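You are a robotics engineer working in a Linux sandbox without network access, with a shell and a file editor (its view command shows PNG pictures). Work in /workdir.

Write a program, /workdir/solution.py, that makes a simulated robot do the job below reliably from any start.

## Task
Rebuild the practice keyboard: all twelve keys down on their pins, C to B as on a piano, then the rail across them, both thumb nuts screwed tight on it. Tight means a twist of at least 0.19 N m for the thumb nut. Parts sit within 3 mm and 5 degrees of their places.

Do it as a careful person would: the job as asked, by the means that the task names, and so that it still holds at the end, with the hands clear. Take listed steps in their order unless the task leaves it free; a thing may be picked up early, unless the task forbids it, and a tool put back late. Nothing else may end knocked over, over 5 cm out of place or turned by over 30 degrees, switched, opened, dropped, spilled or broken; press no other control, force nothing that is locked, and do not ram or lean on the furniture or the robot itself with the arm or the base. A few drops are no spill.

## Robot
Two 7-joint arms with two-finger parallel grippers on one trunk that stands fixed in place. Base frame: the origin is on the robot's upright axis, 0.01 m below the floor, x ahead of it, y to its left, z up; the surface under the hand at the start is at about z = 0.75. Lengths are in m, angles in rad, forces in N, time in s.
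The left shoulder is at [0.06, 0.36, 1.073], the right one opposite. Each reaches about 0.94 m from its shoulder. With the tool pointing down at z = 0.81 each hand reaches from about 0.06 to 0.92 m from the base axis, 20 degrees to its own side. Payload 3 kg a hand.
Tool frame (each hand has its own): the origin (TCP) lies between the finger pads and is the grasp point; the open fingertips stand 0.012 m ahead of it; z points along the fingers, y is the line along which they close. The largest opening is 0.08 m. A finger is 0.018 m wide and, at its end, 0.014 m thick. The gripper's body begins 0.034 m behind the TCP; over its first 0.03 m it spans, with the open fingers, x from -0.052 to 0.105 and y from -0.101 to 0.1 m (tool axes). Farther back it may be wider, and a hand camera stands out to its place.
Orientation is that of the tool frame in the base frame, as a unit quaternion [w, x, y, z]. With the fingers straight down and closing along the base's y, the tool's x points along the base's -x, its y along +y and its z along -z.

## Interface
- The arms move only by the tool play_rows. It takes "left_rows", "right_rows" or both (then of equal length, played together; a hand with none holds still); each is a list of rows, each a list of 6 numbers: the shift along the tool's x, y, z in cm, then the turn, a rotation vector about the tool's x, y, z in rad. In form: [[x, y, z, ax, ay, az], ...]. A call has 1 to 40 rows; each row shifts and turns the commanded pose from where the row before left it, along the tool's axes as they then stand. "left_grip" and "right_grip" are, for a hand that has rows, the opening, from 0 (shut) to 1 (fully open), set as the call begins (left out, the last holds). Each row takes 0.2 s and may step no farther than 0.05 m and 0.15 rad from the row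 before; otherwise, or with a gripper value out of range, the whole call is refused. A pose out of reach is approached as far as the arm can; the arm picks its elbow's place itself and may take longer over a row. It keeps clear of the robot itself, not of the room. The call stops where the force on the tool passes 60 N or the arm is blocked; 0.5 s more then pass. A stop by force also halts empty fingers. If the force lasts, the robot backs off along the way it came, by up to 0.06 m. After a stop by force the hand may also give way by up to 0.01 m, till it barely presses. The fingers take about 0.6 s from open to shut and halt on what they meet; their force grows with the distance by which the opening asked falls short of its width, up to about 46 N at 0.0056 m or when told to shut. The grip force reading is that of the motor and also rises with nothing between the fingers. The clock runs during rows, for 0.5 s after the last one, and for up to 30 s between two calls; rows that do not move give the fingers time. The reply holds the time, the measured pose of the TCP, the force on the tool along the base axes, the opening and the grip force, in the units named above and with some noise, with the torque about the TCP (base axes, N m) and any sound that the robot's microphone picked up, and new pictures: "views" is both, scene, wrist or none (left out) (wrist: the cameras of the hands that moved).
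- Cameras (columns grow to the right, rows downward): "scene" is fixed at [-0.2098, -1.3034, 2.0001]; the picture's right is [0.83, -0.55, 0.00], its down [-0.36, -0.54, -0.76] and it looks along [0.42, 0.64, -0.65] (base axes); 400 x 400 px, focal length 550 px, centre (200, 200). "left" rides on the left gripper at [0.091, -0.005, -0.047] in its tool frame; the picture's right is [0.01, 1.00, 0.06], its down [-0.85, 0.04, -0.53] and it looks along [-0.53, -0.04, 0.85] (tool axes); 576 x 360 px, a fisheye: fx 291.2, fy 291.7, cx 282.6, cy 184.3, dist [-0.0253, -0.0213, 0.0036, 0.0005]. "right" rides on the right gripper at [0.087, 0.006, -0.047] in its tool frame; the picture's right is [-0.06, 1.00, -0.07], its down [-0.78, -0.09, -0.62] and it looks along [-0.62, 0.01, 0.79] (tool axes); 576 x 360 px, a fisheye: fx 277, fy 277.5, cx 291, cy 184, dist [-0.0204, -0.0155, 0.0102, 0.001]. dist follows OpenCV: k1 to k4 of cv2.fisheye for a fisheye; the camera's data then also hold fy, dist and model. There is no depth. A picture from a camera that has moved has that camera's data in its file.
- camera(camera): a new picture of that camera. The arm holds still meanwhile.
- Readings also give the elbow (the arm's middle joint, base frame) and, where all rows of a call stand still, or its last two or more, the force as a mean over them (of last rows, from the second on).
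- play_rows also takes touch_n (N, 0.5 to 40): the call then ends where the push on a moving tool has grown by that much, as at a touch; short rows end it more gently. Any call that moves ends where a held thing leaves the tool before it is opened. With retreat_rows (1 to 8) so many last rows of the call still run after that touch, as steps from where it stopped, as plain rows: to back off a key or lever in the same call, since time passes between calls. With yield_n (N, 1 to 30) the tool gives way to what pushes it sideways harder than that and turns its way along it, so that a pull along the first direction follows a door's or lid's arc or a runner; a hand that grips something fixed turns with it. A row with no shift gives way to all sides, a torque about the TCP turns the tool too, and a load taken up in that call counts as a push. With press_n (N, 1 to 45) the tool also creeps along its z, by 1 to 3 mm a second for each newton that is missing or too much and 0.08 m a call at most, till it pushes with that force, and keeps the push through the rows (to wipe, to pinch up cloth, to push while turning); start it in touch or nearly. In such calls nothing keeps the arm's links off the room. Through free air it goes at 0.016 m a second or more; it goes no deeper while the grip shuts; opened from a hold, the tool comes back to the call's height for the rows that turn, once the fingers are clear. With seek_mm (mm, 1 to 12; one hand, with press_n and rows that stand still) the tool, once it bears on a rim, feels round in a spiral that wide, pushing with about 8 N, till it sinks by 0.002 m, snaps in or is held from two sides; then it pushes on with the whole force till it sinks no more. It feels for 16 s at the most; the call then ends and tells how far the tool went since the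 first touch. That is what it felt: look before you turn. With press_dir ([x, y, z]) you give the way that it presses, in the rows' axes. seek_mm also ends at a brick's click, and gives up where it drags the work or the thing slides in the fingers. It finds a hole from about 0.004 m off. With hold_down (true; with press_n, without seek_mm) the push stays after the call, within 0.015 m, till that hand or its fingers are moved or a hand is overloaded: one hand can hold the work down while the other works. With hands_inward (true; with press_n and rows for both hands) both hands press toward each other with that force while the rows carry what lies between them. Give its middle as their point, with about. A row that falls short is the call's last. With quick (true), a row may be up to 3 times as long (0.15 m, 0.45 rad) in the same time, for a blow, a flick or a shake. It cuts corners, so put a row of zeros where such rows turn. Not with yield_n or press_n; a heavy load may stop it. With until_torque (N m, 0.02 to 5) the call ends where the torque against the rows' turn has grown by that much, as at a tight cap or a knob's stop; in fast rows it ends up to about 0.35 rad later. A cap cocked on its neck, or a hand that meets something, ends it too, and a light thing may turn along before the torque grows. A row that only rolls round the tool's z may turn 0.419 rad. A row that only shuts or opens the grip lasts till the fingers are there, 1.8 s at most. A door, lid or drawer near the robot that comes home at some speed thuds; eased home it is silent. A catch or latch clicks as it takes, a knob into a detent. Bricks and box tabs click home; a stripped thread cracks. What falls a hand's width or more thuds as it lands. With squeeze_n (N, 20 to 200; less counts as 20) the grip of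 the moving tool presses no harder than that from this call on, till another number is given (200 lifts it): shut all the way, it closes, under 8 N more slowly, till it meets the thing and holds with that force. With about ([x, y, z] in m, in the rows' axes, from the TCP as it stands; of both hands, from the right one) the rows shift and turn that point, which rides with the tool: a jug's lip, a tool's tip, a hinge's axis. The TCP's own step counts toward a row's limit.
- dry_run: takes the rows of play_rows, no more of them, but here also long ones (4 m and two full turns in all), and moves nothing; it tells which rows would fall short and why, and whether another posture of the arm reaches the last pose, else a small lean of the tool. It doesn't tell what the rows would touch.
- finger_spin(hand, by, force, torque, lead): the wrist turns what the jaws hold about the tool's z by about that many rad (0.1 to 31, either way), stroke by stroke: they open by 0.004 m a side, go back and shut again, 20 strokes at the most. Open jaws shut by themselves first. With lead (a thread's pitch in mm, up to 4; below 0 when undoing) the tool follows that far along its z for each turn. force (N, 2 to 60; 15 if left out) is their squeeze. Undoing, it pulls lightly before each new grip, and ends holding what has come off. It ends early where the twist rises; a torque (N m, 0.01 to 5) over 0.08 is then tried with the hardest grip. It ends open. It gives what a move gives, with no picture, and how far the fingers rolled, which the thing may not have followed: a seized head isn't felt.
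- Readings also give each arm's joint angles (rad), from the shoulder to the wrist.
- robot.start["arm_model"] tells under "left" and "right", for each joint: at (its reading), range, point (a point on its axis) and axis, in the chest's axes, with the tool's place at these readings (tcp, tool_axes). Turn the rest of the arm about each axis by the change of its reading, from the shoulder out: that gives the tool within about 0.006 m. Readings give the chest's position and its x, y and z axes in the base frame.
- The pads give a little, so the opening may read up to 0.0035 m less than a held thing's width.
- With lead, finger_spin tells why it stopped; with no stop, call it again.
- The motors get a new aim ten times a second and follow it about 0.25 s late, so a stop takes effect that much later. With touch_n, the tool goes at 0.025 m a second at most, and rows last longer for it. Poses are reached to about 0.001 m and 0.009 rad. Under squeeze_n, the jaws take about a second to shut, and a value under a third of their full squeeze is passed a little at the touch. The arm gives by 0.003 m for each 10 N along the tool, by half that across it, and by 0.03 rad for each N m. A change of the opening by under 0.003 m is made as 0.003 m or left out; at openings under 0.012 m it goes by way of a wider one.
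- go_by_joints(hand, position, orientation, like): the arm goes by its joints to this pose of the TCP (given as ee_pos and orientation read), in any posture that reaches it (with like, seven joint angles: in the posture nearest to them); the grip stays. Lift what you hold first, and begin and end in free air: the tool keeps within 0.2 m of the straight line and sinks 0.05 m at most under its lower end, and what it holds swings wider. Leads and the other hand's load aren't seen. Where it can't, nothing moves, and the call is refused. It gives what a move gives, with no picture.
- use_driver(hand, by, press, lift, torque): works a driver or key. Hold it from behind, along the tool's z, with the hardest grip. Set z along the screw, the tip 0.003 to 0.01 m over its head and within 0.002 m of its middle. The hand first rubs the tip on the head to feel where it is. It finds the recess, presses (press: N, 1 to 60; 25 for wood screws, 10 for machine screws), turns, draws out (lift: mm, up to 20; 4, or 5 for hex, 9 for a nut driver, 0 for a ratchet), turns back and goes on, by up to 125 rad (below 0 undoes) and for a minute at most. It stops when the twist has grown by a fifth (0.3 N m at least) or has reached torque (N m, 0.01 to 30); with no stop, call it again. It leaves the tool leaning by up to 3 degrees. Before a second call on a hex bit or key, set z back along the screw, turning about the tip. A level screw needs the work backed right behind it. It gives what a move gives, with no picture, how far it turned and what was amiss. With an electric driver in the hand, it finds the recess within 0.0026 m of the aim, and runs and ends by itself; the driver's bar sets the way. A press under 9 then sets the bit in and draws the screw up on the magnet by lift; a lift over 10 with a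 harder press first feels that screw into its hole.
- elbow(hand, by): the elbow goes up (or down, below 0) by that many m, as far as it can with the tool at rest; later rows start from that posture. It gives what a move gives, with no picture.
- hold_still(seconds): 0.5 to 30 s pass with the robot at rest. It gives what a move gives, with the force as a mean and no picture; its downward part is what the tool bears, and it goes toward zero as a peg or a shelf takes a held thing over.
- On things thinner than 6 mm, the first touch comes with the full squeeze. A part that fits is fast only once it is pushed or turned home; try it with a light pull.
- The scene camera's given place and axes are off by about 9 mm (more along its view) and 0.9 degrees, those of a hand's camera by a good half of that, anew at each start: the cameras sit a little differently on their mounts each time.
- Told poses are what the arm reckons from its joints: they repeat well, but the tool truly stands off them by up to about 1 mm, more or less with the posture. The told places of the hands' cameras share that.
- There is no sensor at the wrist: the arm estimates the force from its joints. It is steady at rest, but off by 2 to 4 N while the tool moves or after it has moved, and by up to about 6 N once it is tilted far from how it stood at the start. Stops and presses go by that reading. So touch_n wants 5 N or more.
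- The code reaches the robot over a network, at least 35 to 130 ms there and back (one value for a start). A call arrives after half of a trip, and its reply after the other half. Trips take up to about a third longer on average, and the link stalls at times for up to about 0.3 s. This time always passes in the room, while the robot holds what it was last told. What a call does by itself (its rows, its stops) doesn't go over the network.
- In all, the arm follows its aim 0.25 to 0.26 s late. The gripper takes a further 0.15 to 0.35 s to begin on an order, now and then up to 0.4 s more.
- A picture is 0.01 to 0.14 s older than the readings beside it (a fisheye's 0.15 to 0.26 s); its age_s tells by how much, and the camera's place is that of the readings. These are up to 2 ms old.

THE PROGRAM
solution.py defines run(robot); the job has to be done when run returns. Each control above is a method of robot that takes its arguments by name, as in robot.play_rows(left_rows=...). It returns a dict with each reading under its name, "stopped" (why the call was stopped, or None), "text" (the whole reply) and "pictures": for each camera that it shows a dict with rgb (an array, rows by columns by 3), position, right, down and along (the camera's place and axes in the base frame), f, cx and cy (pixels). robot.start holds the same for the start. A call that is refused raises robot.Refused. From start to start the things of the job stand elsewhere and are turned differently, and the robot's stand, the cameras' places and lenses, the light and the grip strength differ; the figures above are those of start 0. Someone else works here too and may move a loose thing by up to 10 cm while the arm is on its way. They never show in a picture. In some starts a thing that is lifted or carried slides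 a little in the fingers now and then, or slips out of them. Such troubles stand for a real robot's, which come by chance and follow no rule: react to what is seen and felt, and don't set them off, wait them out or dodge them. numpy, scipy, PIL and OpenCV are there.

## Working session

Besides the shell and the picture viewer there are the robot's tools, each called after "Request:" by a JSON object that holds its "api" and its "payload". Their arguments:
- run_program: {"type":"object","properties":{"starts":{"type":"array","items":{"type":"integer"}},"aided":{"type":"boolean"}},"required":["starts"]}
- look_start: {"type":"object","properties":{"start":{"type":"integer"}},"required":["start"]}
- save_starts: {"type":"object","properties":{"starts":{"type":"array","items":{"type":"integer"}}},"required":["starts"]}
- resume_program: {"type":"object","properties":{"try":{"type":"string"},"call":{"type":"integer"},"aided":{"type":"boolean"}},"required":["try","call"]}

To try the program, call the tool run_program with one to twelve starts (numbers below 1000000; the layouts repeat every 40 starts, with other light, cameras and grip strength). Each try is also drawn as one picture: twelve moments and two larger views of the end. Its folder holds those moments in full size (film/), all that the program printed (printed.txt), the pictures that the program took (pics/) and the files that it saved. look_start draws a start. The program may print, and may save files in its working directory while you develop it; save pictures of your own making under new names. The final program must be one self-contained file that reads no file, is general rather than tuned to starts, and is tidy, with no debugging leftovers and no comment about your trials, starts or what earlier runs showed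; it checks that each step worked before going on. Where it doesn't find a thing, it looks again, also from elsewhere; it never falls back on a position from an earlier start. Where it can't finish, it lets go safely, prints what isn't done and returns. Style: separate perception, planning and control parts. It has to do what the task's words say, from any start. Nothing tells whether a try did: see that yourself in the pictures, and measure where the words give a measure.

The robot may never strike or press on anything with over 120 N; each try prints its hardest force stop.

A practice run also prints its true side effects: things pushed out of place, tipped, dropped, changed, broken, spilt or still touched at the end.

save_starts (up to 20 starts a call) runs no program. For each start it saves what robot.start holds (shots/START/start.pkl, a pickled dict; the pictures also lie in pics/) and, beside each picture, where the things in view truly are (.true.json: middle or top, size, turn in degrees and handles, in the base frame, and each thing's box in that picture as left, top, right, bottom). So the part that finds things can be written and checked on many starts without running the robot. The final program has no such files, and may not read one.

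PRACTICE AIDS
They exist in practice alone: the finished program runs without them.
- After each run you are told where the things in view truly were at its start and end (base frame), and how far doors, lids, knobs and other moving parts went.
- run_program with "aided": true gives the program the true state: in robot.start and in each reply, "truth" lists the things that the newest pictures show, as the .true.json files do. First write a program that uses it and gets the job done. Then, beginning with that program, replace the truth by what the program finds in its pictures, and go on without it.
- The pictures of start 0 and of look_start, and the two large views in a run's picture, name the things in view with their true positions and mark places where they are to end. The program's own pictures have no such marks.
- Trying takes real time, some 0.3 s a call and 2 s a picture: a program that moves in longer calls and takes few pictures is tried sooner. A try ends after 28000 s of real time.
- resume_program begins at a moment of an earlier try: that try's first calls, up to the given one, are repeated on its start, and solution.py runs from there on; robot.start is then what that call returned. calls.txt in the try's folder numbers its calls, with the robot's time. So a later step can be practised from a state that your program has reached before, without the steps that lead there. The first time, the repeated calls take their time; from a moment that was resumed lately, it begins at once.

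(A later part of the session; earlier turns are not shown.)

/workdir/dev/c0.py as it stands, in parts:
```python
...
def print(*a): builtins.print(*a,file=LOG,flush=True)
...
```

```bash
cd /workdir && ls && ls dev runs && cat dev/base.py dev/cam.py
```

```text
dev
pics
runs
shots
solution.py
start0
v
dev:
V0.pkl
ba.py
base.py
c0.py
cal.pkl
cal2.pkl
cam.py
fit2.py
fitdims.py
glyph.py
mont.py
o1.py
o2.py
o3.py

runs:
002_start1
004_start0
005_start0
005_start14
005_start36
005_start37
005_start4
005_start7
006_start0
007_start0
import pickle
import numpy as np
from scipy.spatial.transform import Rotation as Rot

def qR(q): return Rot.from_quat([q[1],q[2],q[3],q[0]]).as_matrix()
def Rq(R):
    q=Rot.from_matrix(R).as_quat(); return [float(q[3]),float(q[0]),float(q[1]),float(q[2])]
def Rz(a): return Rot.from_rotvec([0,0,a]).as_matrix()
def Ry(a): return Rot.from_rotvec([0,a,0]).as_matrix()
def Rx(a): return Rot.from_rotvec([a,0,0]).as_matrix()
DOWN=np.diag([-1.,1,-1])
def down(yaw,pitch=0.): return Rz(yaw)@Ry(pitch)@DOWN
class Bot:
    def __init__(s,robot):
        s.r=robot; s.last=robot.start; s.pics=[]
    def pose(s,h): return np.array(s.last[h+'_ee_pos']),qR(s.last[h+'_orientation'])
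    def rows(s,h,p,R,step=0.04,turn=0.14):
        p0,R0=s.pose(h)
        rv=Rot.from_matrix(R0.T@R).as_rotvec()
        n=int(max(1,np.ceil(np.linalg.norm(p-p0)/step),np.ceil(np.linalg.norm(rv)/turn)))
        out=[];Rc=R0
        for i in range(n):
            out.append([float(x) for x in np.r_[Rc.T@(p-p0)/n*100,rv/n]])
            Rc=Rc@Rot.from_rotvec(rv/n).as_matrix()
        return out
    def play(s,h,rows,grip=None,**k):
        k[h+'_rows']=rows
        if grip is not None:k[h+'_grip']=grip
        s.last=s.r.play_rows(**k)
        return s.last
    def go(s,h,p,R,grip=None,step=0.04,**k):
        p=np.array(p,float)
        r=s.play(h,s.rows(h,p,R,step),grip,**k)
        p1,R1=s.pose(h)
        print('go',h,p.round(4),'err mm',((p1-p)*1000).round(1),'rot',Rot.from_matrix(R1@R.T).as_rotvec().round(4),r['stopped'],'t',r['clock'],'F',r[h+'_wrist_force'],'q',r[h+'_joint angles'])
        return r
    def pic(s,h,tag=''):
        r=s.r.camera(camera=h)
        P=dict(r['pictures'][h]); P['tag']=tag;P['cam']=h
        if h!='scene': P['tcp'],P['R']=s.pose(h)
        P['truth']=r.get('truth')
        s.pics.append(P)
        return r
    def save(s):
        pickle.dump(s.pics,open('pics.pkl','wb'))
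SH={'left':np.array([.06,.36]),'right':np.array([.06,-.36])}
def wrap(a): return (a+np.pi)%(2*np.pi)-np.pi
def split(R):
    z=R[:,2]; ax=np.cross([0,0,-1.],z); n=np.linalg.norm(ax)
    t=ax/n*np.arctan2(n,-z[2]) if n>1e-9 else np.zeros(3)
    Y=Rot.from_rotvec(-t).as_matrix()@R@DOWN
    return np.arctan2(Y[1,0],Y[0,0]),t
def unwrap(h,p,yaw):
    d=p[:2]-SH[h]; mid=np.arctan2(d[1],d[0])+(0.785 if h=='right' else -0.785)
    return mid+wrap(yaw-mid)
def rows(s,h,p,R,step=0.04,turn=0.14):
    p0,R0=s.pose(h)
    y0,t0=split(R0);y1,t1=split(R); y0=unwrap(h,p0,y0);y1=unwrap(h,p,y1)
    n=int(max(1,np.ceil(np.linalg.norm(p-p0)/step),np.ceil((abs(y1-y0)+np.linalg.norm(t1-t0))/turn)))
    out=[];Rc=R0
    for i in range(1,n+1):
        a=i/n
        Rn=Rot.from_rotvec(t0+(t1-t0)*a).as_matrix()@Rz(y0+(y1-y0)*a)@DOWN
        out.append([float(x) for x in np.r_[Rc.T@(p-p0)/n*100,Rot.from_matrix(Rc.T@Rn).as_rotvec()]]); Rc=Rn
    return out
Bot.rows=rows
_play=Bot.play
def play(s,h,rows,grip=None,**k):
    for i in range(0,len(rows),40):
        r=_play(s,h,rows[i:i+40],grip,**k)
        if r['stopped']: break
    return r
Bot.play=play
import numpy as np, cv2, pickle
from scipy.spatial.transform import Rotation as Rot
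class View:
    def __init__(s,P,he=np.zeros(6)):
        s.P=P; s.rgb=P['rgb']; s.f=np.array([P['f'],P['fy']]); s.c=np.array([P['cx'],P['cy']]); s.k=np.array(P['dist'])
        s.R0=Rot.from_matrix(np.c_[P['right'],P['down'],P['along']]).as_matrix(); s.p0=np.array(P['position']); s.set(he)
    def set(s,he):
        s.p=s.p0+s.R0@he[:3]; s.R=s.R0@Rot.from_rotvec(he[3:6]).as_matrix()
    def proj(s,X):
        x=(X-s.p)@s.R; r=np.hypot(x[...,0],x[...,1])+1e-12; t=np.arctan2(r,x[...,2]); t2=t*t;k=s.k
        d=t*(1+t2*(k[0]+t2*(k[1]+t2*(k[2]+t2*k[3]))))
        return x[...,:2]*(d/r)[...,None]*s.f+s.c
    def ray(s,uv):
        m=(uv-s.c)/s.f; d=np.linalg.norm(m,axis=-1)+1e-12; t=d.copy();k=s.k
        for _ in range(12):
            t2=t*t; t=d/(1+t2*(k[0]+t2*(k[1]+t2*(k[2]+t2*k[3]))))
        return np.concatenate([m*(np.sin(t)/d)[...,None],np.cos(t)[...,None]],-1)@s.R.T
    def plane(s,uv,z):
        r=s.ray(np.array(uv,float)); return s.p+r*((z-s.p[2])/r[...,2])[...,None]
    def ortho(s,o,ex,ey,xr,yr,res):
        a=np.arange(xr[0],xr[1],res);b=np.arange(yr[0],yr[1],res)
        X=o+a[None,:,None]*ex+b[:,None,None]*ey
        uv=s.proj(X).astype(np.float32)
        return cv2.remap(s.rgb,uv[...,0],uv[...,1],cv2.INTER_CUBIC)
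```

```bash
cd /workdir && cat dev/fitdims.py dev/fit2.py dev/mont.py
```

```text
"""offline: fit frame dimensions (mm at scale of start 0) over many views"""
import sys; sys.path.insert(0,'/workdir/dev')
from cam import *; from mont import mont
import scipy.sparse as sp, scipy.sparse.linalg as spl
from scipy.ndimage import gaussian_filter1d
np.set_printoptions(suppress=True,linewidth=200,precision=2)
TONE=np.array([[0,0,0],[-1,1,0],[0,1,0],[0,-1,0],[-.3,0,1.]])
ANY,GREEN,LIGHT,DARK,STEEL=range(5)
class M:
    def __init__(s): s.E=[]; s.B=[]
    def edge(s,a,b,inw,nrm,tone,n,rad=0):
        a=np.array(a,float);b=np.array(b,float); t=(np.arange(n)+1)/(n+1)
        s.E.append(np.c_[a+t[:,None]*(b-a),np.tile(np.r_[(b-a)/np.linalg.norm(b-a),inw,nrm,tone,rad,len(s.E)],(n,1))])
    def top(s,x0,x1,y0,y1,z,tone,nx,ny,sg=1):
        U=[0,0,1]
        if nx: s.edge([x0,y0,z],[x1,y0,z],[0,sg,0],U,tone,nx); s.edge([x0,y1,z],[x1,y1,z],[0,-sg,0],U,tone,nx)
        if ny: s.edge([x0,y0,z],[x0,y1,z],[sg,0,0],U,tone,ny); s.edge([x1,y0,z],[x1,y1,z],[-sg,0,0],U,tone,ny)
    def box(s,*b): s.B.append(b)
    def done(s): s.E=np.concatenate(s.E); s.B=np.array(s.B,float).reshape(-1,3,2); return s
D0=dict(fx=85.5,fy0=-121,fy1=-61.5,fz=15.5,bz=14,yb=17,bw=6,bx=86,bt=20,rw=4,rz=21.5,yk=107,kw=14,kx=86,kt=20,gx=85,gw=13,gz=21.5,ykf=110,pitch=14.3,pr=2,sx=96.5,sy=-3,sr=3,ox=109,oy1=144.5,oy0=-144.5,oz=13,ybp=17,sz=77)
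def frame(d):
    globals().update(d); m=M()
    m.box(-109,109,-144.5,144.5,0,bz-1)
    for g in(-1,1): m.box(*sorted([g*86,g*109]),-144.5,18,bz,50)
    m.box(-86,86,-144.5,-134,bz,33)
    m.box(-bx,bx,yb-bw,yb+bw,bz,bt); m.box(-kx,kx,ykf-kw,ykf+kw,bz,kt)
    m.top(-fx,fx,fy0,fy1,fz,GREEN,30,14)
    m.top(-gx,gx,ykf-gw,ykf+gw,gz,GREEN,40,8)
    m.top(-bx,bx,yb-rw,yb+rw,rz,DARK,40,0)
    for g in(-1,1):
        m.edge([-bx,yb+g*bw,bz],[bx,yb+g*bw,bz],[0,0,1],[0,g,0],LIGHT,30)
        m.edge([-kx,ykf+g*kw,bz],[kx,ykf+g*kw,bz],[0,0,1],[0,g,0],LIGHT,30)
        m.edge([g*kx,ykf-kw,bz],[g*kx,ykf+kw,bz],[0,0,1],[g,0,0],LIGHT,8)
        for e in(-1,1):
            m.edge([g*sx,sy,52],[g*sx,sy,75],[0,0,0],[0,0,0],STEEL,8,e*sr)
            m.edge([e*kx,ykf+g*kw,bz],[e*kx,ykf+g*kw,kt],[-e,0,0],[0,g,0],LIGHT,1)
        m.edge([g*ox,25,oz],[g*ox,138,oz],[-g,0,0],[-g,0,0],ANY,20)
        m.box(g*sx-2,g*sx+2,sy-2,sy+2,50,77)
    m.edge([-100,oy1,oz],[100,oy1,oz],[0,-1,0],[0,-1,0],ANY,30)
    for i in range(12):
        for y,h in((ybp,48),(yk,42)):
            x=(i-5.5)*pitch
            m.box(x-1.3,x+1.3,y-1.3,y+1.3,rz,h+3)
            for e in(-1,1): m.edge([x,y,rz+1],[x,y,h-3],[0,0,0],[0,0,0],ANY,3,e*pr)
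    return m.done()
def hidden(c,X,B,pad=0.,eps=.6):
    d=X-c; L=np.linalg.norm(d,axis=1,keepdims=True); d=d/L; d=np.where(abs(d)<1e-9,1e-9,d)
    a=(B[None,:,:,0]-pad-c)/d[:,None]; b=(B[None,:,:,1]+pad-c)/d[:,None]
    t0=np.minimum(a,b).max(2);t1=np.maximum(a,b).min(2)
    return ((t0<t1)&(t0<L-eps)&(t1>0)).any(1)
FB=np.array([[[-13,13],[37,58],[-14,15]],[[-13,13],[-58,-37],[-14,15]],[[-16,16],[42,110],[-60,-2]],[[-16,16],[-110,-42],[-60,-2]]],float)
def points(m,c):
    E=m.E; X=E[:,:3].copy(); inw=E[:,6:9].copy(); r=E[:,13]!=0
    side=np.cross(E[r,3:6],X[r]-c); side/=np.linalg.norm(side,axis=1,keepdims=True)
    X[r]+=side*E[r,13:14]; inw[r]=-side*np.sign(E[r,13:14])
    return X,inw
def measure(v,m,p,R,s,L):
    c=R.T@(v.p-p)*1000/s; X,inw=points(m,c); E=m.E
    d=c-X; d/=np.linalg.norm(d,axis=1,keepdims=True)
    W=lambda X:p+X@R.T*s/1000
    ok=np.where(E[:,13]!=0,abs(d[:,2])<.85,(d*E[:,9:12]).sum(1)>0.25)&~hidden(c,X,m.B)
    T=v.P['R'];t=v.P['tcp']; ok&=~hidden((v.p-t)@T*1000,(W(X)-t)@T*1000,FB)
    uv=v.proj(W(X)); tg=v.proj(W(X+E[:,3:6]*.1))-uv; tg/=np.linalg.norm(tg,axis=1,keepdims=True)
    n=tg[:,::-1]*[1,-1]; n*=np.sign(((v.proj(W(X+inw*.1))-uv)*n).sum(1))[:,None]
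    ok&=(uv>L+2).all(1)&(uv<np.array([576,360])-L-3).all(1)&(np.linalg.norm((uv-v.c)/v.f,axis=1)<.92)
    i=np.flatnonzero(ok); uv=uv[i];n=n[i];tg=tg[i]
    if len(i)==0: return i,uv,n,np.zeros(0)
    a=np.arange(-L-1.5,L+1.6,.5)
    G=uv[:,None,None]+a[None,:,None,None]*n[:,None,None]+np.arange(-2,2.1,1)[None,None,:,None]*tg[:,None,None]
    G=G.reshape(len(i),-1,2).astype(np.float32)
    pr=cv2.remap(v.rgb.astype(np.float32),G[...,0],G[...,1],cv2.INTER_CUBIC).reshape(len(i),len(a),-1,3).mean(2)
    g=gaussian_filter1d(pr,1.0,axis=1,order=1)*2
    tone=E[i,12].astype(int)
    r=np.where(tone[:,None]==0,np.linalg.norm(g,axis=2)/1.7,(g*TONE[tone][:,None]).sum(2))
    pk=(r[:,1:-1]>=r[:,:-2])&(r[:,1:-1]>r[:,2:])&(abs(a[1:-1])<=L)
    sc=pk*r[:,1:-1]*np.exp(-.5*(a[1:-1]/(L*.7))**2)
    j=sc.argmax(1)+1; k=np.arange(len(i))
    off=a[j]+.25*(r[k,j-1]-r[k,j+1])/(r[k,j-1]-2*r[k,j]+r[k,j+1]-1e-9)
    good=sc.max(1)>2.5
    return i[good],(uv+off[:,None]*n)[good],n[good],np.clip(r[k,j][good]/10,0,1)*np.where(E[i[good],13]!=0,.6,1)
def resid(v,m,p,R,s,me):
    i,q,n,w=me; X,_=points(m,R.T@(v.p-p)*1000/s)
    return ((v.proj(p+X[i]@R.T*s/1000)-q)*n).sum(1)
def draw(v,m,p,R,s,me,z=3):
    im=cv2.resize(v.rgb,None,fx=z,fy=z,interpolation=cv2.INTER_CUBIC); X,_=points(m,R.T@(v.p-p)*1000/s)
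    for a,b in zip(v.proj(p+X[me[0]]@R.T*s/1000),me[1]):
        cv2.circle(im,tuple(((b+.5)*z).astype(int)),1,(255,255,0),-1);cv2.circle(im,tuple(((a+.5)*z).astype(int)),1,(0,255,255),-1)
    return im
class Prob:
    def __init__(s): s.x=[];s.sig=[]
    def add(s,v,sig):
        i=np.arange(len(s.x),len(s.x)+len(v)); s.x=np.r_[s.x,v]; s.sig=np.r_[s.sig,np.ones(len(v))*sig]; s.x0=s.x.copy(); return i
    def step(s,terms,c):
        H=np.diag(1/s.sig**2); g=(s.x-s.x0)/s.sig**2; allr=[]
        for idx,f,w in terms:
            r=f(s.x); J=np.zeros((len(r),len(idx)))
            for k,j in enumerate(idx):
                x=s.x.copy();x[j]+=1e-3; J[:,k]=(f(x)-r)/1e-3
            ww=w**2/(1+(r/c)**2)**2/.5**2
            H[np.ix_(idx,idx)]+=J.T@(J*ww[:,None]); g[idx]+=J.T@(ww*r); allr.append(r)
        s.x=s.x-np.linalg.solve(H,g); s.H=H
        return np.concatenate(allr)
if __name__=='__main__':
    P=Prob(); names=list(D0); di=P.add(list(D0.values()),[.01 if k in('oy1','pitch') else 2 for k in names]); items=[];info={}
    for st in (0,4,7,14,36,37):
        Ps=pickle.load(open(f'runs/005_start{st}/pics.pkl','rb'))
        if st==0: Ps+=pickle.load(open('runs/004_start0/pics.pkl','rb'))
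        import json; T=json.load(open(f'shots/{st}/pics/000_scene.true.json'))['things']; f=T[0]
        sc=(sum(f['size'][:2])+T[1]['size'][1]+T[2]['size'][1]+T[13]['size'][0])/(.218+.289+.262+.216+.217)
        pi=P.add([f['centre'][0]*1e3,f['centre'][1]*1e3,f['foot_top_z'][0]*1e3,np.radians(f['yaw'])*1e3,sc*1e3],[3,3,1,10,5])
        hi={h:P.add(np.zeros(9),[5,5,5,10,10,10,3,1,1]) for h in('left','right')}
        info[st]=(pi,hi,[])
        for k,p in enumerate(Ps):
            if p['tag']=='frame' or (p['tag']=='survey' and abs(p['tcp'][1])<.1):
                vi=P.add(np.zeros(6),[.3,.3,.3,1,1,1]); info[st][2].append(vi); items.append((View(p),pi,hi[p['cam']],vi,st,k))
    cache={}
    def state(it,x):
        v,pi,hi,vi=it[:4]; v.set((x[hi[:6]]+x[vi])*1e-3); v.f=np.array([v.P['f'],v.P['fy']])*(1+x[hi[6]]*1e-3); v.c=np.array([v.P['cx'],v.P['cy']])+x[hi[7:]]
        key=x[di].tobytes()
        if key not in cache: cache[key]=frame(dict(zip(names,x[di])))
        q=x[pi]*1e-3
        return v,cache[key],q[:3],Rot.from_rotvec([0,0,q[3]]).as_matrix(),q[4]
    for L in (14,10,7,5,3,3,2,2,2):
        ME=[measure(*state(it,P.x),L) for it in items]
        if L>6:
            E=state(items[0],P.x)[1].E; ME=[tuple(a[E[me[0],12]==GREEN] for a in me) for me in ME]
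        terms=[(np.r_[di if L<12 else [],it[1],it[2],it[3]].astype(int),lambda x,it=it,me=me:resid(*state(it,x),me),me[3]) for it,me in zip(items,ME)]
        for c in (L,L/2,L/3): r=P.step(terms,c); cache.clear()
        print(L,len(r),np.median(abs(r)).round(3))
    print({k:round(float(v),2) for k,v in zip(names,P.x[di])})
    for st,(pi,hi,vi) in info.items(): print(st,P.x[pi]-P.x0[pi],'L',P.x[hi['left']],'R',P.x[hi['right']],P.x[np.array(vi)].std(0))
    pickle.dump({st:(P.x[pi]*1e-3,{h:P.x[hi[h]] for h in hi}) for st,(pi,hi,vi) in info.items()}|{'views':{(it[4],it[5]):P.x[it[3]] for it in items}},open('dev/cal.pkl','wb'))
    k=[i for i,it in enumerate(items) if it[4]==0 and it[5] in(39,41)]
    mont([draw(*state(items[i],P.x),ME[i]) for i in k],1,.85,rot=True)
import sys,json; sys.path.insert(0,'/workdir/dev')
from fitdims import *
D0=dict(fx=84,fy0=-120.6,fy1=-60.2,fz=20.5,fzn=20,bz=18.3,yb=16.5,bw=6,bx=86,rw=4,rz=28.5,yk=107,kw=15,kx=85,gx=84.2,gw=13.8,gz=28.3,gzn=27.5,ykf=110.6,pitch=14.3,pr=1.7,sx=96.7,sy=-3.6,sr=3,ox=108.5,oy1=144,oz=17.5,ybp=16.6,cx=108,cz=53,cy=17,cyf=-143)
def frame(d):
    globals().update(d); m=M()
    m.box(-107,107,-143,143,0,17)
    for g in(-1,1): m.box(*sorted([g*86,g*107]),-142,16,bz,52.5)
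    m.box(-86,86,-144.5,-134,bz,40)
    m.box(-bx,bx,yb-bw,yb+bw,bz,26); m.box(-kx,kx,ykf-kw,ykf+kw,bz,26)
    for (x,y0,y1,z,zn,nx,ny) in((fx,fy0,fy1,fz,fzn,30,14),(gx,ykf-gw,ykf+gw,gz,gzn,40,8)):
        for zz,e in((z,1),(zn,-1)):
            m.edge([-x,y0,zz],[x,y0,zz],[0,1,0],[0,e,.3*(e>0)],GREEN,nx);m.edge([-x,y1,zz],[x,y1,zz],[0,-1,0],[0,-e,.3*(e>0)],GREEN,nx)
            m.edge([-x,y0,zz],[-x,y1,zz],[1,0,0],[e,0,.3*(e>0)],GREEN,ny);m.edge([x,y0,zz],[x,y1,zz],[-1,0,0],[-e,0,.3*(e>0)],GREEN,ny)
    m.top(-bx,bx,yb-rw,yb+rw,rz,DARK,40,0)
    for g in(-1,1):
        m.edge([-bx,yb+g*bw,bz],[bx,yb+g*bw,bz],[0,0,1],[0,g,0],LIGHT,30)
        m.edge([-kx,ykf+g*kw,bz],[kx,ykf+g*kw,bz],[0,0,1],[0,g,0],LIGHT,30)
        m.edge([g*kx,ykf-kw,bz],[g*kx,ykf+kw,bz],[0,0,1],[g,0,0],LIGHT,8)
        for e in(-1,1): m.edge([g*sx,sy,54],[g*sx,sy,75],[0,0,0],[0,0,0],STEEL,8,e*sr)
        m.edge([g*ox,25,oz],[g*ox,138,oz],[-g,0,0],[-g,0,0],ANY,20)
        m.edge([g*cx,-138,cz],[g*cx,10,cz],[-g,0,0],[-g,0,0],ANY,20)
        m.box(g*sx-2,g*sx+2,sy-2,sy+2,50,77)
    m.edge([-100,oy1,oz],[100,oy1,oz],[0,-1,0],[0,-1,0],ANY,30)
    for i in range(12):
        for y,h in((ybp,54),(yk,48)):
            x=(i-5.5)*pitch
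            m.box(x-1.2,x+1.2,y-1.2,y+1.2,rz,h+3)
            for e in(-1,1): m.edge([x,y,rz+1],[x,y,h],[0,0,0],[0,0,0],ANY,4,e*pr)
    return m.done()
K0=dict(w=6.1,h=16,tail=114.5,wf=-148,hy=-104,iv=-28,h1x=2.3,h1y=2.8,h2x=2.3,h2y=3.3,d=90.4,hw=11.2,bf=-101.5,bb=-37,bh=27,btw=4.5,bw_=6.1,bt0=-98,bt1=-37,oc=5,od=1,oe=-3,of=5,og=2,oa=-1,ob=-5,rl=108.5,rwid=11,rh=14,rhx=96.5,rr=3.7)
def part(k,name):
    globals().update(k); m=M(); U=[0,0,1]
    if 'rail' in name:
        m.top(-rl,rl,-rwid,rwid,rh,ANY,40,6)
        for g in(-1,1):
            for a in np.arange(8)*np.pi/4:
                u=np.array([np.cos(a),np.sin(a),0]);t=np.cross(U,u);p=np.array([g*rhx,0,rh])+u*rr; m.edge(p-t,p+t,u,U,LIGHT,1)
        return m.done()
    m.top(-h1x,h1x,-h1y,h1y,h,LIGHT,1,1,-1);m.top(-h2x,h2x,d-h2y,d+h2y,h,LIGHT,1,1,-1)
    m.edge([-w,tail,h],[w,tail,h],[0,-1,0],U,LIGHT,3)
    if 'white' in name:
        m.top(-w,w,hy,tail,h,LIGHT,0,40); o=k['o'+name[6]]
        m.top(o-hw,o+hw,wf,hy,h,LIGHT,0,8); m.edge([o-hw,wf,h],[o+hw,wf,h],[0,1,0],U,LIGHT,5); m.edge([-w,iv,h],[w,iv,h],[0,-1,0],U,STEEL,3)
        if abs(o)>4: m.edge([np.sign(o)*w,hy,h],[np.sign(o)*(hw+abs(o)),hy,h],[0,-1,0],U,LIGHT,2)
        else: m.edge([0,0,0],[1,0,0],[0,-1,0],[0,0,-1],LIGHT,2)
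    else:
        m.top(-w,w,bb+5,tail,h,LIGHT,0,30); m.box(-4,4,bf+3,bb-1,4,bh-1)
        for g in(-1,1): m.edge([g*btw,bf+4,bh],[g*btw,bb,bh],[-g,0,0],[-g,0,0],DARK,10); m.edge([g*bw_,bf,h],[g*bw_,bb,h],[-g,0,0],[0,0,.26],DARK,10)
        m.edge([-4,bt0,bh],[4,bt0,bh],[0,1,0],[0,.7,0],DARK,2); m.edge([-4,bt1,bh],[4,bt1,bh],[0,-1,0],[0,-1,0],DARK,2); m.edge([-4,bb,h],[4,bb,h],[0,-1,0],[0,1,0],DARK,2)
    return m.done()
cal=pickle.load(open('dev/cal.pkl','rb'))
INTR=float(sys.argv[1])
P=Prob(); names=list(D0); di=P.add(list(D0.values()),1); kn=list(K0); ki=P.add(list(K0.values()),1); items=[];info={}
for st in (0,4,7,14,36,37):
    Ps=pickle.load(open(f'runs/005_start{st}/pics.pkl','rb'))
    if st==0: Ps+=pickle.load(open('runs/004_start0/pics.pkl','rb'))
    T=json.load(open(f'shots/{st}/pics/000_scene.true.json'))['things']; f=T[0]
    q=cal[st][0]*1e3; q[2]=f['foot_top_z'][0]*1e3
    if st==0:q[4]=1000
    pi=P.add(q,[3,3,.4,10,5 if st else .01])
    hi={h_:P.add(np.r_[cal[st][1][h_][:6],0,0,0],[5,5,5,10,10,10,3*INTR,INTR,INTR]) for h_ in('left','right')}
    oi=[]
    for t in T[1:14]:
        a=np.radians(t['yaw']);R=Rot.from_rotvec([0,0,a]).as_matrix()
        off=[-K0['o'+t['name'][6]],16.7,0] if 'white' in t['name'] else [0,-6.5,0] if 'black' in t['name'] else [0,0,0]
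        c=np.array(t['centre'])*1e3+R@off*q[4]/1e3
        oi.append((t['name'],P.add([c[0],c[1],a*1e3],[2,2,10])))
    info[st]=(pi,hi,[],oi)
    for k,p in enumerate(Ps):
        vi=P.add(np.zeros(6),[.3,.3,.3,1,1,1]); info[st][2].append(vi); v=View(p)
        if (st,k) in cal['views']: P.x[vi]=cal['views'][st,k]; items.append((v,pi,hi[p['cam']],vi,st,k,'frame'))
        for nm,o in oi:
            if np.linalg.norm(P.x[o[:2]]/1e3-v.p[:2])<0.2: items.append((v,np.r_[o[:2],pi[2],o[2],pi[4]],hi[p['cam']],vi,st,k,nm))
for st in info:
    for vi in info[st][2]: P.x0[vi]=0
cache={}
def state(it,x):
    v,pi,hi,vi=it[:4]; v.set((x[hi[:6]]+x[vi])*1e-3); v.f=np.array([v.P['f'],v.P['fy']])*(1+x[hi[6]]*1e-3); v.c=np.array([v.P['cx'],v.P['cy']])+x[hi[7:]]
    key=(it[6],x[di if it[6]=='frame' else ki].tobytes())
    if key not in cache: cache[key]=frame(dict(zip(names,x[di]))) if it[6]=='frame' else part(dict(zip(kn,x[ki])),it[6])
    q=x[pi]*1e-3
    return v,cache[key],q[:3],Rot.from_rotvec([0,0,q[3]]).as_matrix(),q[4]
for L in (5,4,3,3,2,2):
    ME=[measure(*state(it,P.x),L) for it in items]
    terms=[(np.r_[di if it[6]=='frame' else ki,it[1],it[2],it[3]].astype(int),lambda x,it=it,me=me:resid(*state(it,x),me),me[3]) for it,me in zip(items,ME) if len(me[0])]
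    for c in (L/2,L/3): r=P.step(terms,c); cache.clear()
    print(L,len(r),np.median(abs(r)).round(3))
print({k:round(float(v),2) for k,v in zip(names,P.x[di])});print({k:round(float(v),2) for k,v in zip(kn,P.x[ki])})
for st,(pi,hi,vi,oi) in info.items(): print(st,P.x[pi],'L',P.x[hi['left']],'R',P.x[hi['right']],P.x[np.array(vi)].std(0),np.std([(P.x-P.x0)[o] for _,o in oi],axis=0))
pickle.dump({st:(P.x[pi]*1e-3,{h_:P.x[hi[h_]] for h_ in hi},[P.x[v] for v in vi],[(n,P.x[o]*1e-3) for n,o in oi]) for st,(pi,hi,vi,oi) in info.items()},open('dev/cal2.pkl','wb'))
import sys,pickle,cv2,numpy as np
def mont(ims,cols=2,scale=1.5,out='/workdir/v/m.png',labels=None,rot=False):
    L=[]
    for i,im in enumerate(ims):
        im=np.ascontiguousarray(im[::-1,::-1] if rot else im)
        if im.ndim==2: im=np.dstack([im]*3)
        im=cv2.resize(np.clip(im,0,255).astype(np.uint8),None,fx=scale,fy=scale,interpolation=cv2.INTER_CUBIC if scale>=1 else cv2.INTER_AREA)
        if labels: cv2.putText(im,str(labels[i]),(4,16),0,0.55,(255,255,0),1,cv2.LINE_AA)
        L.append(im)
    h=max(i.shape[0] for i in L);w=max(i.shape[1] for i in L)
    M=np.zeros((h*((len(L)+cols-1)//cols),w*cols,3),np.uint8)
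    for i,im in enumerate(L): M[i//cols*h:i//cols*h+im.shape[0],i%cols*w:i%cols*w+im.shape[1]]=im
    cv2.imwrite(out,M[...,::-1])
if __name__=='__main__':
    P=pickle.load(open(sys.argv[1],'rb'))
    idx=[int(a) for a in sys.argv[4:]]
    mont([P[i]['rgb'] for i in idx],int(sys.argv[2]),float(sys.argv[3]),labels=[f"{i} {P[i].get('tag','')}" for i in idx],rot=True)
```

```bash
cd /workdir && cat dev/c0.py dev/o3.py dev/glyph.py; cat solution.py | tail -60; python - <<'E'
import pickle
P=pickle.load(open('runs/005_start4/pics.pkl','rb'))
for i,p in enumerate(P): print(i,p['tag'],p['cam'],p['tcp'].round(3))
E
```

```text
Q=[0.4932252537091597, -0.09829603505128666, 0.7493096638942506, -1.8949921970945534, 0.999999852637069]
OB=[('white c key', [0.5052000451425779, -0.4435875241805118, 1.155024158507602]), ('black key', [0.4886816018033709, -0.25301050866464264, -1.9234154060610222]), ('white d key', [0.6593432867461091, 0.3224482045396798, 1.3414356473842302]), ('black key', [0.5816794145181945, 0.09119010681523326, -1.6922527017175533]), ('white e key', [0.5509690514938792, 0.13967435882237936, -1.6197424684796244]), ('white f key', [0.5719115836311386, 0.02969771010138075, -1.9732023391431268]), ('black key', [0.6036133139400678, 0.2578561413185077, -1.6815225982617499]), ('white g key', [0.5284533848709824, 0.21678787907880145, 1.4870716115408391]), ('black key', [0.674428542074562, -0.2095210095807145, -0.5086777765005919]), ('white a key', [0.5076496657490088, -0.38939833887602476, -1.9296681428634699]), ('black key', [0.371190863422993, -0.5374361696716063, -2.1398647773680417]), ('white b key', [0.4535151022353769, -0.3046910691033815, 1.3855331640135964]), ('key rail', [0.7698095403827172, 0.13774336539565787, -1.558063217718628])]

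import builtins
LOG=open('log.txt','w')
def print(*a): builtins.print(*a,file=LOG,flush=True)
np.set_printoptions(suppress=True,linewidth=200)
Z=[[0.]*6]
def fr(x,y,z): return np.array(Q[:3])+Rz(Q[3])@np.array([x,y,z])/1000
def st(b,h,tag=''):
    r=b.last; print(tag,'t',r['clock'],'p',(Rz(Q[3]).T@(b.pose(h)[0]-Q[:3])*1000).round(1),r[h+'_orientation'],'F',r[h+'_wrist_force'],'T',r[h+'_wrist_torque'],'op',r[h+'_opening'],r[h+'_gripper_force'],r['stopped'] or '',[l for l in r['text'].split('\n') if not l.startswith(('left','right','chest','clock','stops so'))])
def mv(b,h,p,R,grip=None,tag=None,step=.04,**k):
    b.play(h,b.rows(h,np.array(p,float),R,step),grip,**k)
    if tag: st(b,h,tag)
CMD={}
Bot.meas=Bot.pose
def cpose(s,h): return CMD.get(h) or s.meas(h)
_p2=Bot.play
def play2(s,h,rows,grip=None,**k):
    p,R=cpose(s,h); r=_p2(s,h,rows,grip,**k)
    for w in rows: p=p+R@np.array(w[:3])/100; R=R@Rot.from_rotvec(w[3:]).as_matrix()
    CMD[h]=None if r['stopped'] or 'press_n' in k or 'now the measured' in r['text'] else (p,R)
    return r
Bot.play=play2; Bot.pose=cpose
def st(b,h,tag=''):
    r=b.last; p,R=b.meas(h); pc,Rc=b.pose(h)
    print(tag,'t',r['clock'],'p',(Rz(Q[3]).T@(p-Q[:3])*1000).round(1),'e',((p-pc)*1e3).round(1),(Rot.from_matrix(R@Rc.T).as_rotvec()*1e3).round(0),'F',r[h+'_wrist_force'],'T',r[h+'_wrist_torque'][2],'op',r[h+'_opening'],r[h+'_gripper_force'],[l for l in r['text'].split('\n') if not l.startswith(('left','right','chest','clock','stops so'))], 'STOP' if r['stopped'] else '')
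def tr(r,n): print([(t['centre'],t['yaw'],t['tilt'],t['foot_top_z']) for t in r['truth'] if n in t['name']])
import sys; sys.path.insert(0,'/workdir/dev')
from cam import *; from mont import mont
cal=pickle.load(open('dev/cal2.pkl','rb')); ims=[]
for st,ks in ((4,(1,4)),(7,(1,4)),(14,(2,5)),(36,(1,4)),(37,(1,5)),(0,(2,5))):
    Ps=pickle.load(open(f'runs/005_start{st}/pics.pkl','rb')); q,he,pv,ob=cal[st]
    for k in ks:
        v=View(Ps[k],he[Ps[k]['cam']][:6]*1e-3)
        ims.append(v.ortho(np.r_[v.p[:2],q[2]+.016],np.array([0,-1.,0]),np.array([-1.,0,0]),(-.24,.24),(-.27,.17) if k>2 else(-.22,.22),.001))
mont(ims,4,1)
import sys; sys.path.insert(0,'/workdir/dev')
from cam import *; from mont import mont
cal=pickle.load(open('dev/cal2.pkl','rb')); O=dict(c=4.74,d=0,e=-4.74,f=5.1,g=1.7,a=-1.7,b=-5.1); acc={k:[] for k in O}
for st,(q,he,pv,ob) in cal.items():
    Ps=pickle.load(open(f'runs/005_start{st}/pics.pkl','rb'))
    if st==0: Ps+=pickle.load(open('runs/004_start0/pics.pkl','rb'))
    for P,d in zip(Ps,pv):
        v=View(P,(he[P['cam']][:6]+d)*1e-3)
        for n,o in ob:
            if 'white' not in n: continue
            R=Rot.from_rotvec([0,0,o[2]]).as_matrix()*q[4]*1e-3; c=np.r_[o[:2],q[2]]+R@[O[n[6]],-130,16]
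            r=v.p-c; uv=v.proj(c)
            if np.linalg.norm(r)<.24 and r[2]/np.linalg.norm(r)>.75 and 40<uv[1]<230 and 60<uv[0]<510:
                im=v.ortho(c,R[:,0],-R[:,1],(-8.875,9),(-11.875,12),.25).mean(2); im=1-im/np.percentile(im,80); acc[n[6]].append(im/np.percentile(im,98))
G=[np.median(acc[k],0) for k in O]; print([len(a) for a in acc.values()])
S=[cv2.resize(g,(18,24),interpolation=cv2.INTER_AREA) for g in G]
for r in range(24): print(r,' '.join(''.join('#' if x>.6 else '+' if x>.3 else '.' for x in s[r]) for s in S))
import glob
M=[]
for s in range(40):
    d=pickle.load(open(f'shots/{s}/start.pkl','rb'))
    for h in('left','right'):
        q=d[h+'_orientation'];R=Rot.from_quat([*q[1:],q[0]]).as_matrix();P=d['pictures'][h]
        M.append(np.r_[R.T@(P['position']-d[h+'_ee_pos'])*1e3,R.T@P['along'],P['f'],P['cx'],P['cy'],P['rgb'].shape[:2],d[h+'_ee_pos'][0],abs(d[h+'_ee_pos'][1]),d[h+'_ee_pos'][2],d['chest position'][2]])
np.set_printoptions(suppress=True,precision=2,linewidth=200);print(np.min(M,0));print(np.max(M,0))
Bot.play=play
Q=[0.4932252537091597, -0.09829603505128666, 0.7493096638942506, -1.8949921970945534, 0.999999852637069]
OB=[('white c key', [0.5052000451425779, -0.4435875241805118, 1.155024158507602]), ('black key', [0.4886816018033709, -0.25301050866464264, -1.9234154060610222]), ('white d key', [0.6593432867461091, 0.3224482045396798, 1.3414356473842302]), ('black key', [0.5816794145181945, 0.09119010681523326, -1.6922527017175533]), ('white e key', [0.5509690514938792, 0.13967435882237936, -1.6197424684796244]), ('white f key', [0.5719115836311386, 0.02969771010138075, -1.9732023391431268]), ('black key', [0.6036133139400678, 0.2578561413185077, -1.6815225982617499]), ('white g key', [0.5284533848709824, 0.21678787907880145, 1.4870716115408391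]), ('black key', [0.674428542074562, -0.2095210095807145, -0.5086777765005919]), ('white a key', [0.5076496657490088, -0.38939833887602476, -1.9296681428634699]), ('black key', [0.371190863422993, -0.5374361696716063, -2.1398647773680417]), ('white b key', [0.4535151022353769, -0.3046910691033815, 1.3855331640135964]), ('key rail', [0.7698095403827172, 0.13774336539565787, -1.558063217718628])]

import builtins
LOG=open('log.txt','w')
def print(*a): builtins.print(*a,file=LOG,flush=True)
np.set_printoptions(suppress=True,linewidth=200)
Z=[[0.]*6]
def fr(x,y,z): return np.array(Q[:3])+Rz(Q[3])@np.array([x,y,z])/1000
def st(b,h,tag=''):
    r=b.last; print(tag,'t',r['clock'],'p',(Rz(Q[3]).T@(b.pose(h)[0]-Q[:3])*1000).round(1),r[h+'_orientation'],'F',r[h+'_wrist_force'],'T',r[h+'_wrist_torque'],'op',r[h+'_opening'],r[h+'_gripper_force'],r['stopped'] or '',[l for l in r['text'].split('\n') if not l.startswith(('left','right','chest','clock','stops so'))])
def mv(b,h,p,R,grip=None,tag=None,step=.04,**k):
    b.play(h,b.rows(h,np.array(p,float),R,step),grip,**k)
    if tag: st(b,h,tag)
CMD={}
Bot.meas=Bot.pose
def cpose(s,h): return CMD.get(h) or s.meas(h)
_p2=Bot.play
def play2(s,h,rows,grip=None,**k):
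    p,R=cpose(s,h); r=_p2(s,h,rows,grip,**k)
    for w in rows: p=p+R@np.array(w[:3])/100; R=R@Rot.from_rotvec(w[3:]).as_matrix()
    CMD[h]=None if r['stopped'] or 'press_n' in k or 'now the measured' in r['text'] else (p,R)
    return r
Bot.play=play2; Bot.pose=cpose
def st(b,h,tag=''):
    r=b.last; p,R=b.meas(h); pc,Rc=b.pose(h)
    print(tag,'t',r['clock'],'p',(Rz(Q[3]).T@(p-Q[:3])*1000).round(1),'e',((p-pc)*1e3).round(1),(Rot.from_matrix(R@Rc.T).as_rotvec()*1e3).round(0),'F',r[h+'_wrist_force'],'T',r[h+'_wrist_torque'][2],'op',r[h+'_opening'],r[h+'_gripper_force'],[l for l in r['text'].split('\n') if not l.startswith(('left','right','chest','clock','stops so'))], 'STOP' if r['stopped'] else '')
def tr(r,n): print([(t['centre'],t['yaw'],t['tilt'],t['foot_top_z']) for t in r['truth'] if n in t['name']])
WIG=[[0,0,-.3,0,0,.03],[0,0,.3,0,0,-.03]]
def run(robot):
    b=Bot(robot); h='right'
    mv(b,'left',[0.40,0.55,1.05],down(0,0.3))
    R=down(Q[3]+np.pi/2)
    n,o=OB[11]; Rk=down(o[2]+np.pi/2); GY=30
    g=np.r_[o[:2],Q[2]+.020]+Rz(o[2])@[0,GY/1000,0]
    mv(b,h,g+[0,0,.1],Rk,.32,tag='a'); b.play(h,WIG);st(b,h,'wig'); mv(b,h,g+[0,0,.02],Rk); mv(b,h,g,Rk,tag='at key',touch_n=8)
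    b.play(h,Z,0.)
    mv(b,h,g+[0,0,.1],Rk); X=5.5*14.27
    mv(b,h,fr(X,16.7+GY,120),R,tag='b')
    mv(b,h,fr(X,16.7+GY,83),R,tag='hover'); b.play(h,WIG);st(b,h,'wig')
    mv(b,h,fr(X,16.7+GY,59),R,tag='down',touch_n=8,step=.005)
    b.play(h,Z,.26);st(b,h,'open'); mv(b,h,fr(X,16.7+GY,83),R); tr(b.pic(h,'released'),' b ')
    mv(b,h,fr(X,16.7+GY,140),R); g=np.array([.5843,-.6098,Q[2]+.017])
    mv(b,h,g+[0,0,.12],down(0),.5)
    h='left'; n,o=OB[12]; Rk=down(o[2]); g2=np.r_[o[:2],Q[2]+.0155]
    mv(b,h,g2+[0,0,.1],Rk,.5,tag='c');b.play(h,WIG);st(b,h,'wig');mv(b,h,g2+[0,0,.02],Rk); mv(b,h,g2,Rk,tag='at rail',touch_n=8); b.play(h,Z,0.);st(b,h,'closed')
    mv(b,h,g2+[0,0,.12],Rk); R=down(Q[3]); mv(b,h,fr(0,-3.45,135),R); mv(b,h,fr(0,-3.45,97),R,tag='d');b.play(h,WIG);st(b,h,'wig'); tr(b.pic(h,'rail'),'rail')
    mv(b,h,fr(0,-3.45,63),R,tag='down',touch_n=8,step=.005); tr(b.pic(h,'rail'),'rail')
    if b.meas(h)[0][2]-Q[2]>.075:
        b.play(h,Z*2,press_n=8,seek_mm=3);st(b,h,'seek')
    b.play(h,Z,.45); mv(b,h,fr(0,-3.45,150),R); tr(b.pic(h,'rail'),'rail'); mv(b,'left',[0.40,0.55,1.05],down(0,0.3))
    h='right'; R=down(Q[3]+np.pi/2)
    mv(b,h,g+[0,0,.02],down(0));mv(b,h,g,down(0),tag='at nut',touch_n=8); b.play(h,Z,0.);st(b,h,'closed')
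    mv(b,h,g+[0,0,.12],down(0)); mv(b,h,fr(97,-3.45,137),R); mv(b,h,fr(97,-3.45,99),R,tag='e');b.play(h,WIG);st(b,h,'wig'); tr(b.pic(h,'nut'),'nut')
    mv(b,h,fr(97,-3.45,85),R,tag='down',touch_n=6,step=.002); tr(b.pic(h,'nut'),'nut')
    for i in range(5):
        b.last=robot.finger_spin(hand=h,by=6 if i==0 else 30,lead=1.0,torque=.3); CMD[h]=None; st(b,h,'spin'); t=b.last['text']; print([k for k in b.last if not k.startswith(('left_','right_'))]); tr(b.pic(h,'nut'),'nut')
        if 'twist' in t and i>1: break
    b.save()
0 survey right [ 0.54 -0.09  1.  ]
1 survey right [ 0.54  -0.321  0.999]
2 survey right [ 0.541 -0.55   1.   ]
3 survey right [ 0.729 -0.519  0.999]
4 survey right [ 0.739 -0.3    1.   ]
5 survey right [ 0.712 -0.09   1.   ]
6 frame right [ 0.703 -0.028  0.954]
7 frame right [0.698 0.037 0.869]
8 frame right [0.679 0.065 0.868]
9 frame right [0.651 0.061 0.879]
10 frame right [0.638 0.037 0.869]
11 frame right [0.686 0.014 0.869]
12 white c key right [ 0.671 -0.319  0.87 ]
13 white e key right [ 0.653 -0.173  0.868]
14 black key right [ 0.682 -0.106  0.869]
15 survey left [0.536 0.09  1.001]
16 survey left [0.54  0.319 1.   ]
17 survey left [0.54  0.55  1.001]
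18 survey left [0.729 0.522 0.999]
19 survey left [0.741 0.299 1.001]
20 survey left [0.71 0.09 1.  ]
21 frame left [0.7   0.054 0.932]
22 frame left [0.699 0.037 0.868]
23 frame left [0.678 0.009 0.869]
24 frame left [0.649 0.012 0.88 ]
25 frame left [0.638 0.037 0.869]
26 frame left [0.688 0.06  0.869]
27 white d key left [0.569 0.393 0.869]
28 white f key left [0.643 0.183 0.869]
29 black key left [0.628 0.227 0.869]
30 key rail left [0.771 0.366 0.869]
```

View /workdir/start0/pics/000_scene.png

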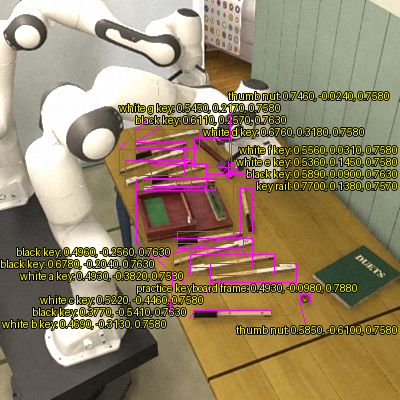

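```bash
cd /workdir && python dev/mont.py runs/005_start4/pics.pkl 2 1.3 0 1 4 6 && cp v/m.png v/a.png && python dev/o3.py
```

```text
(no output)
```

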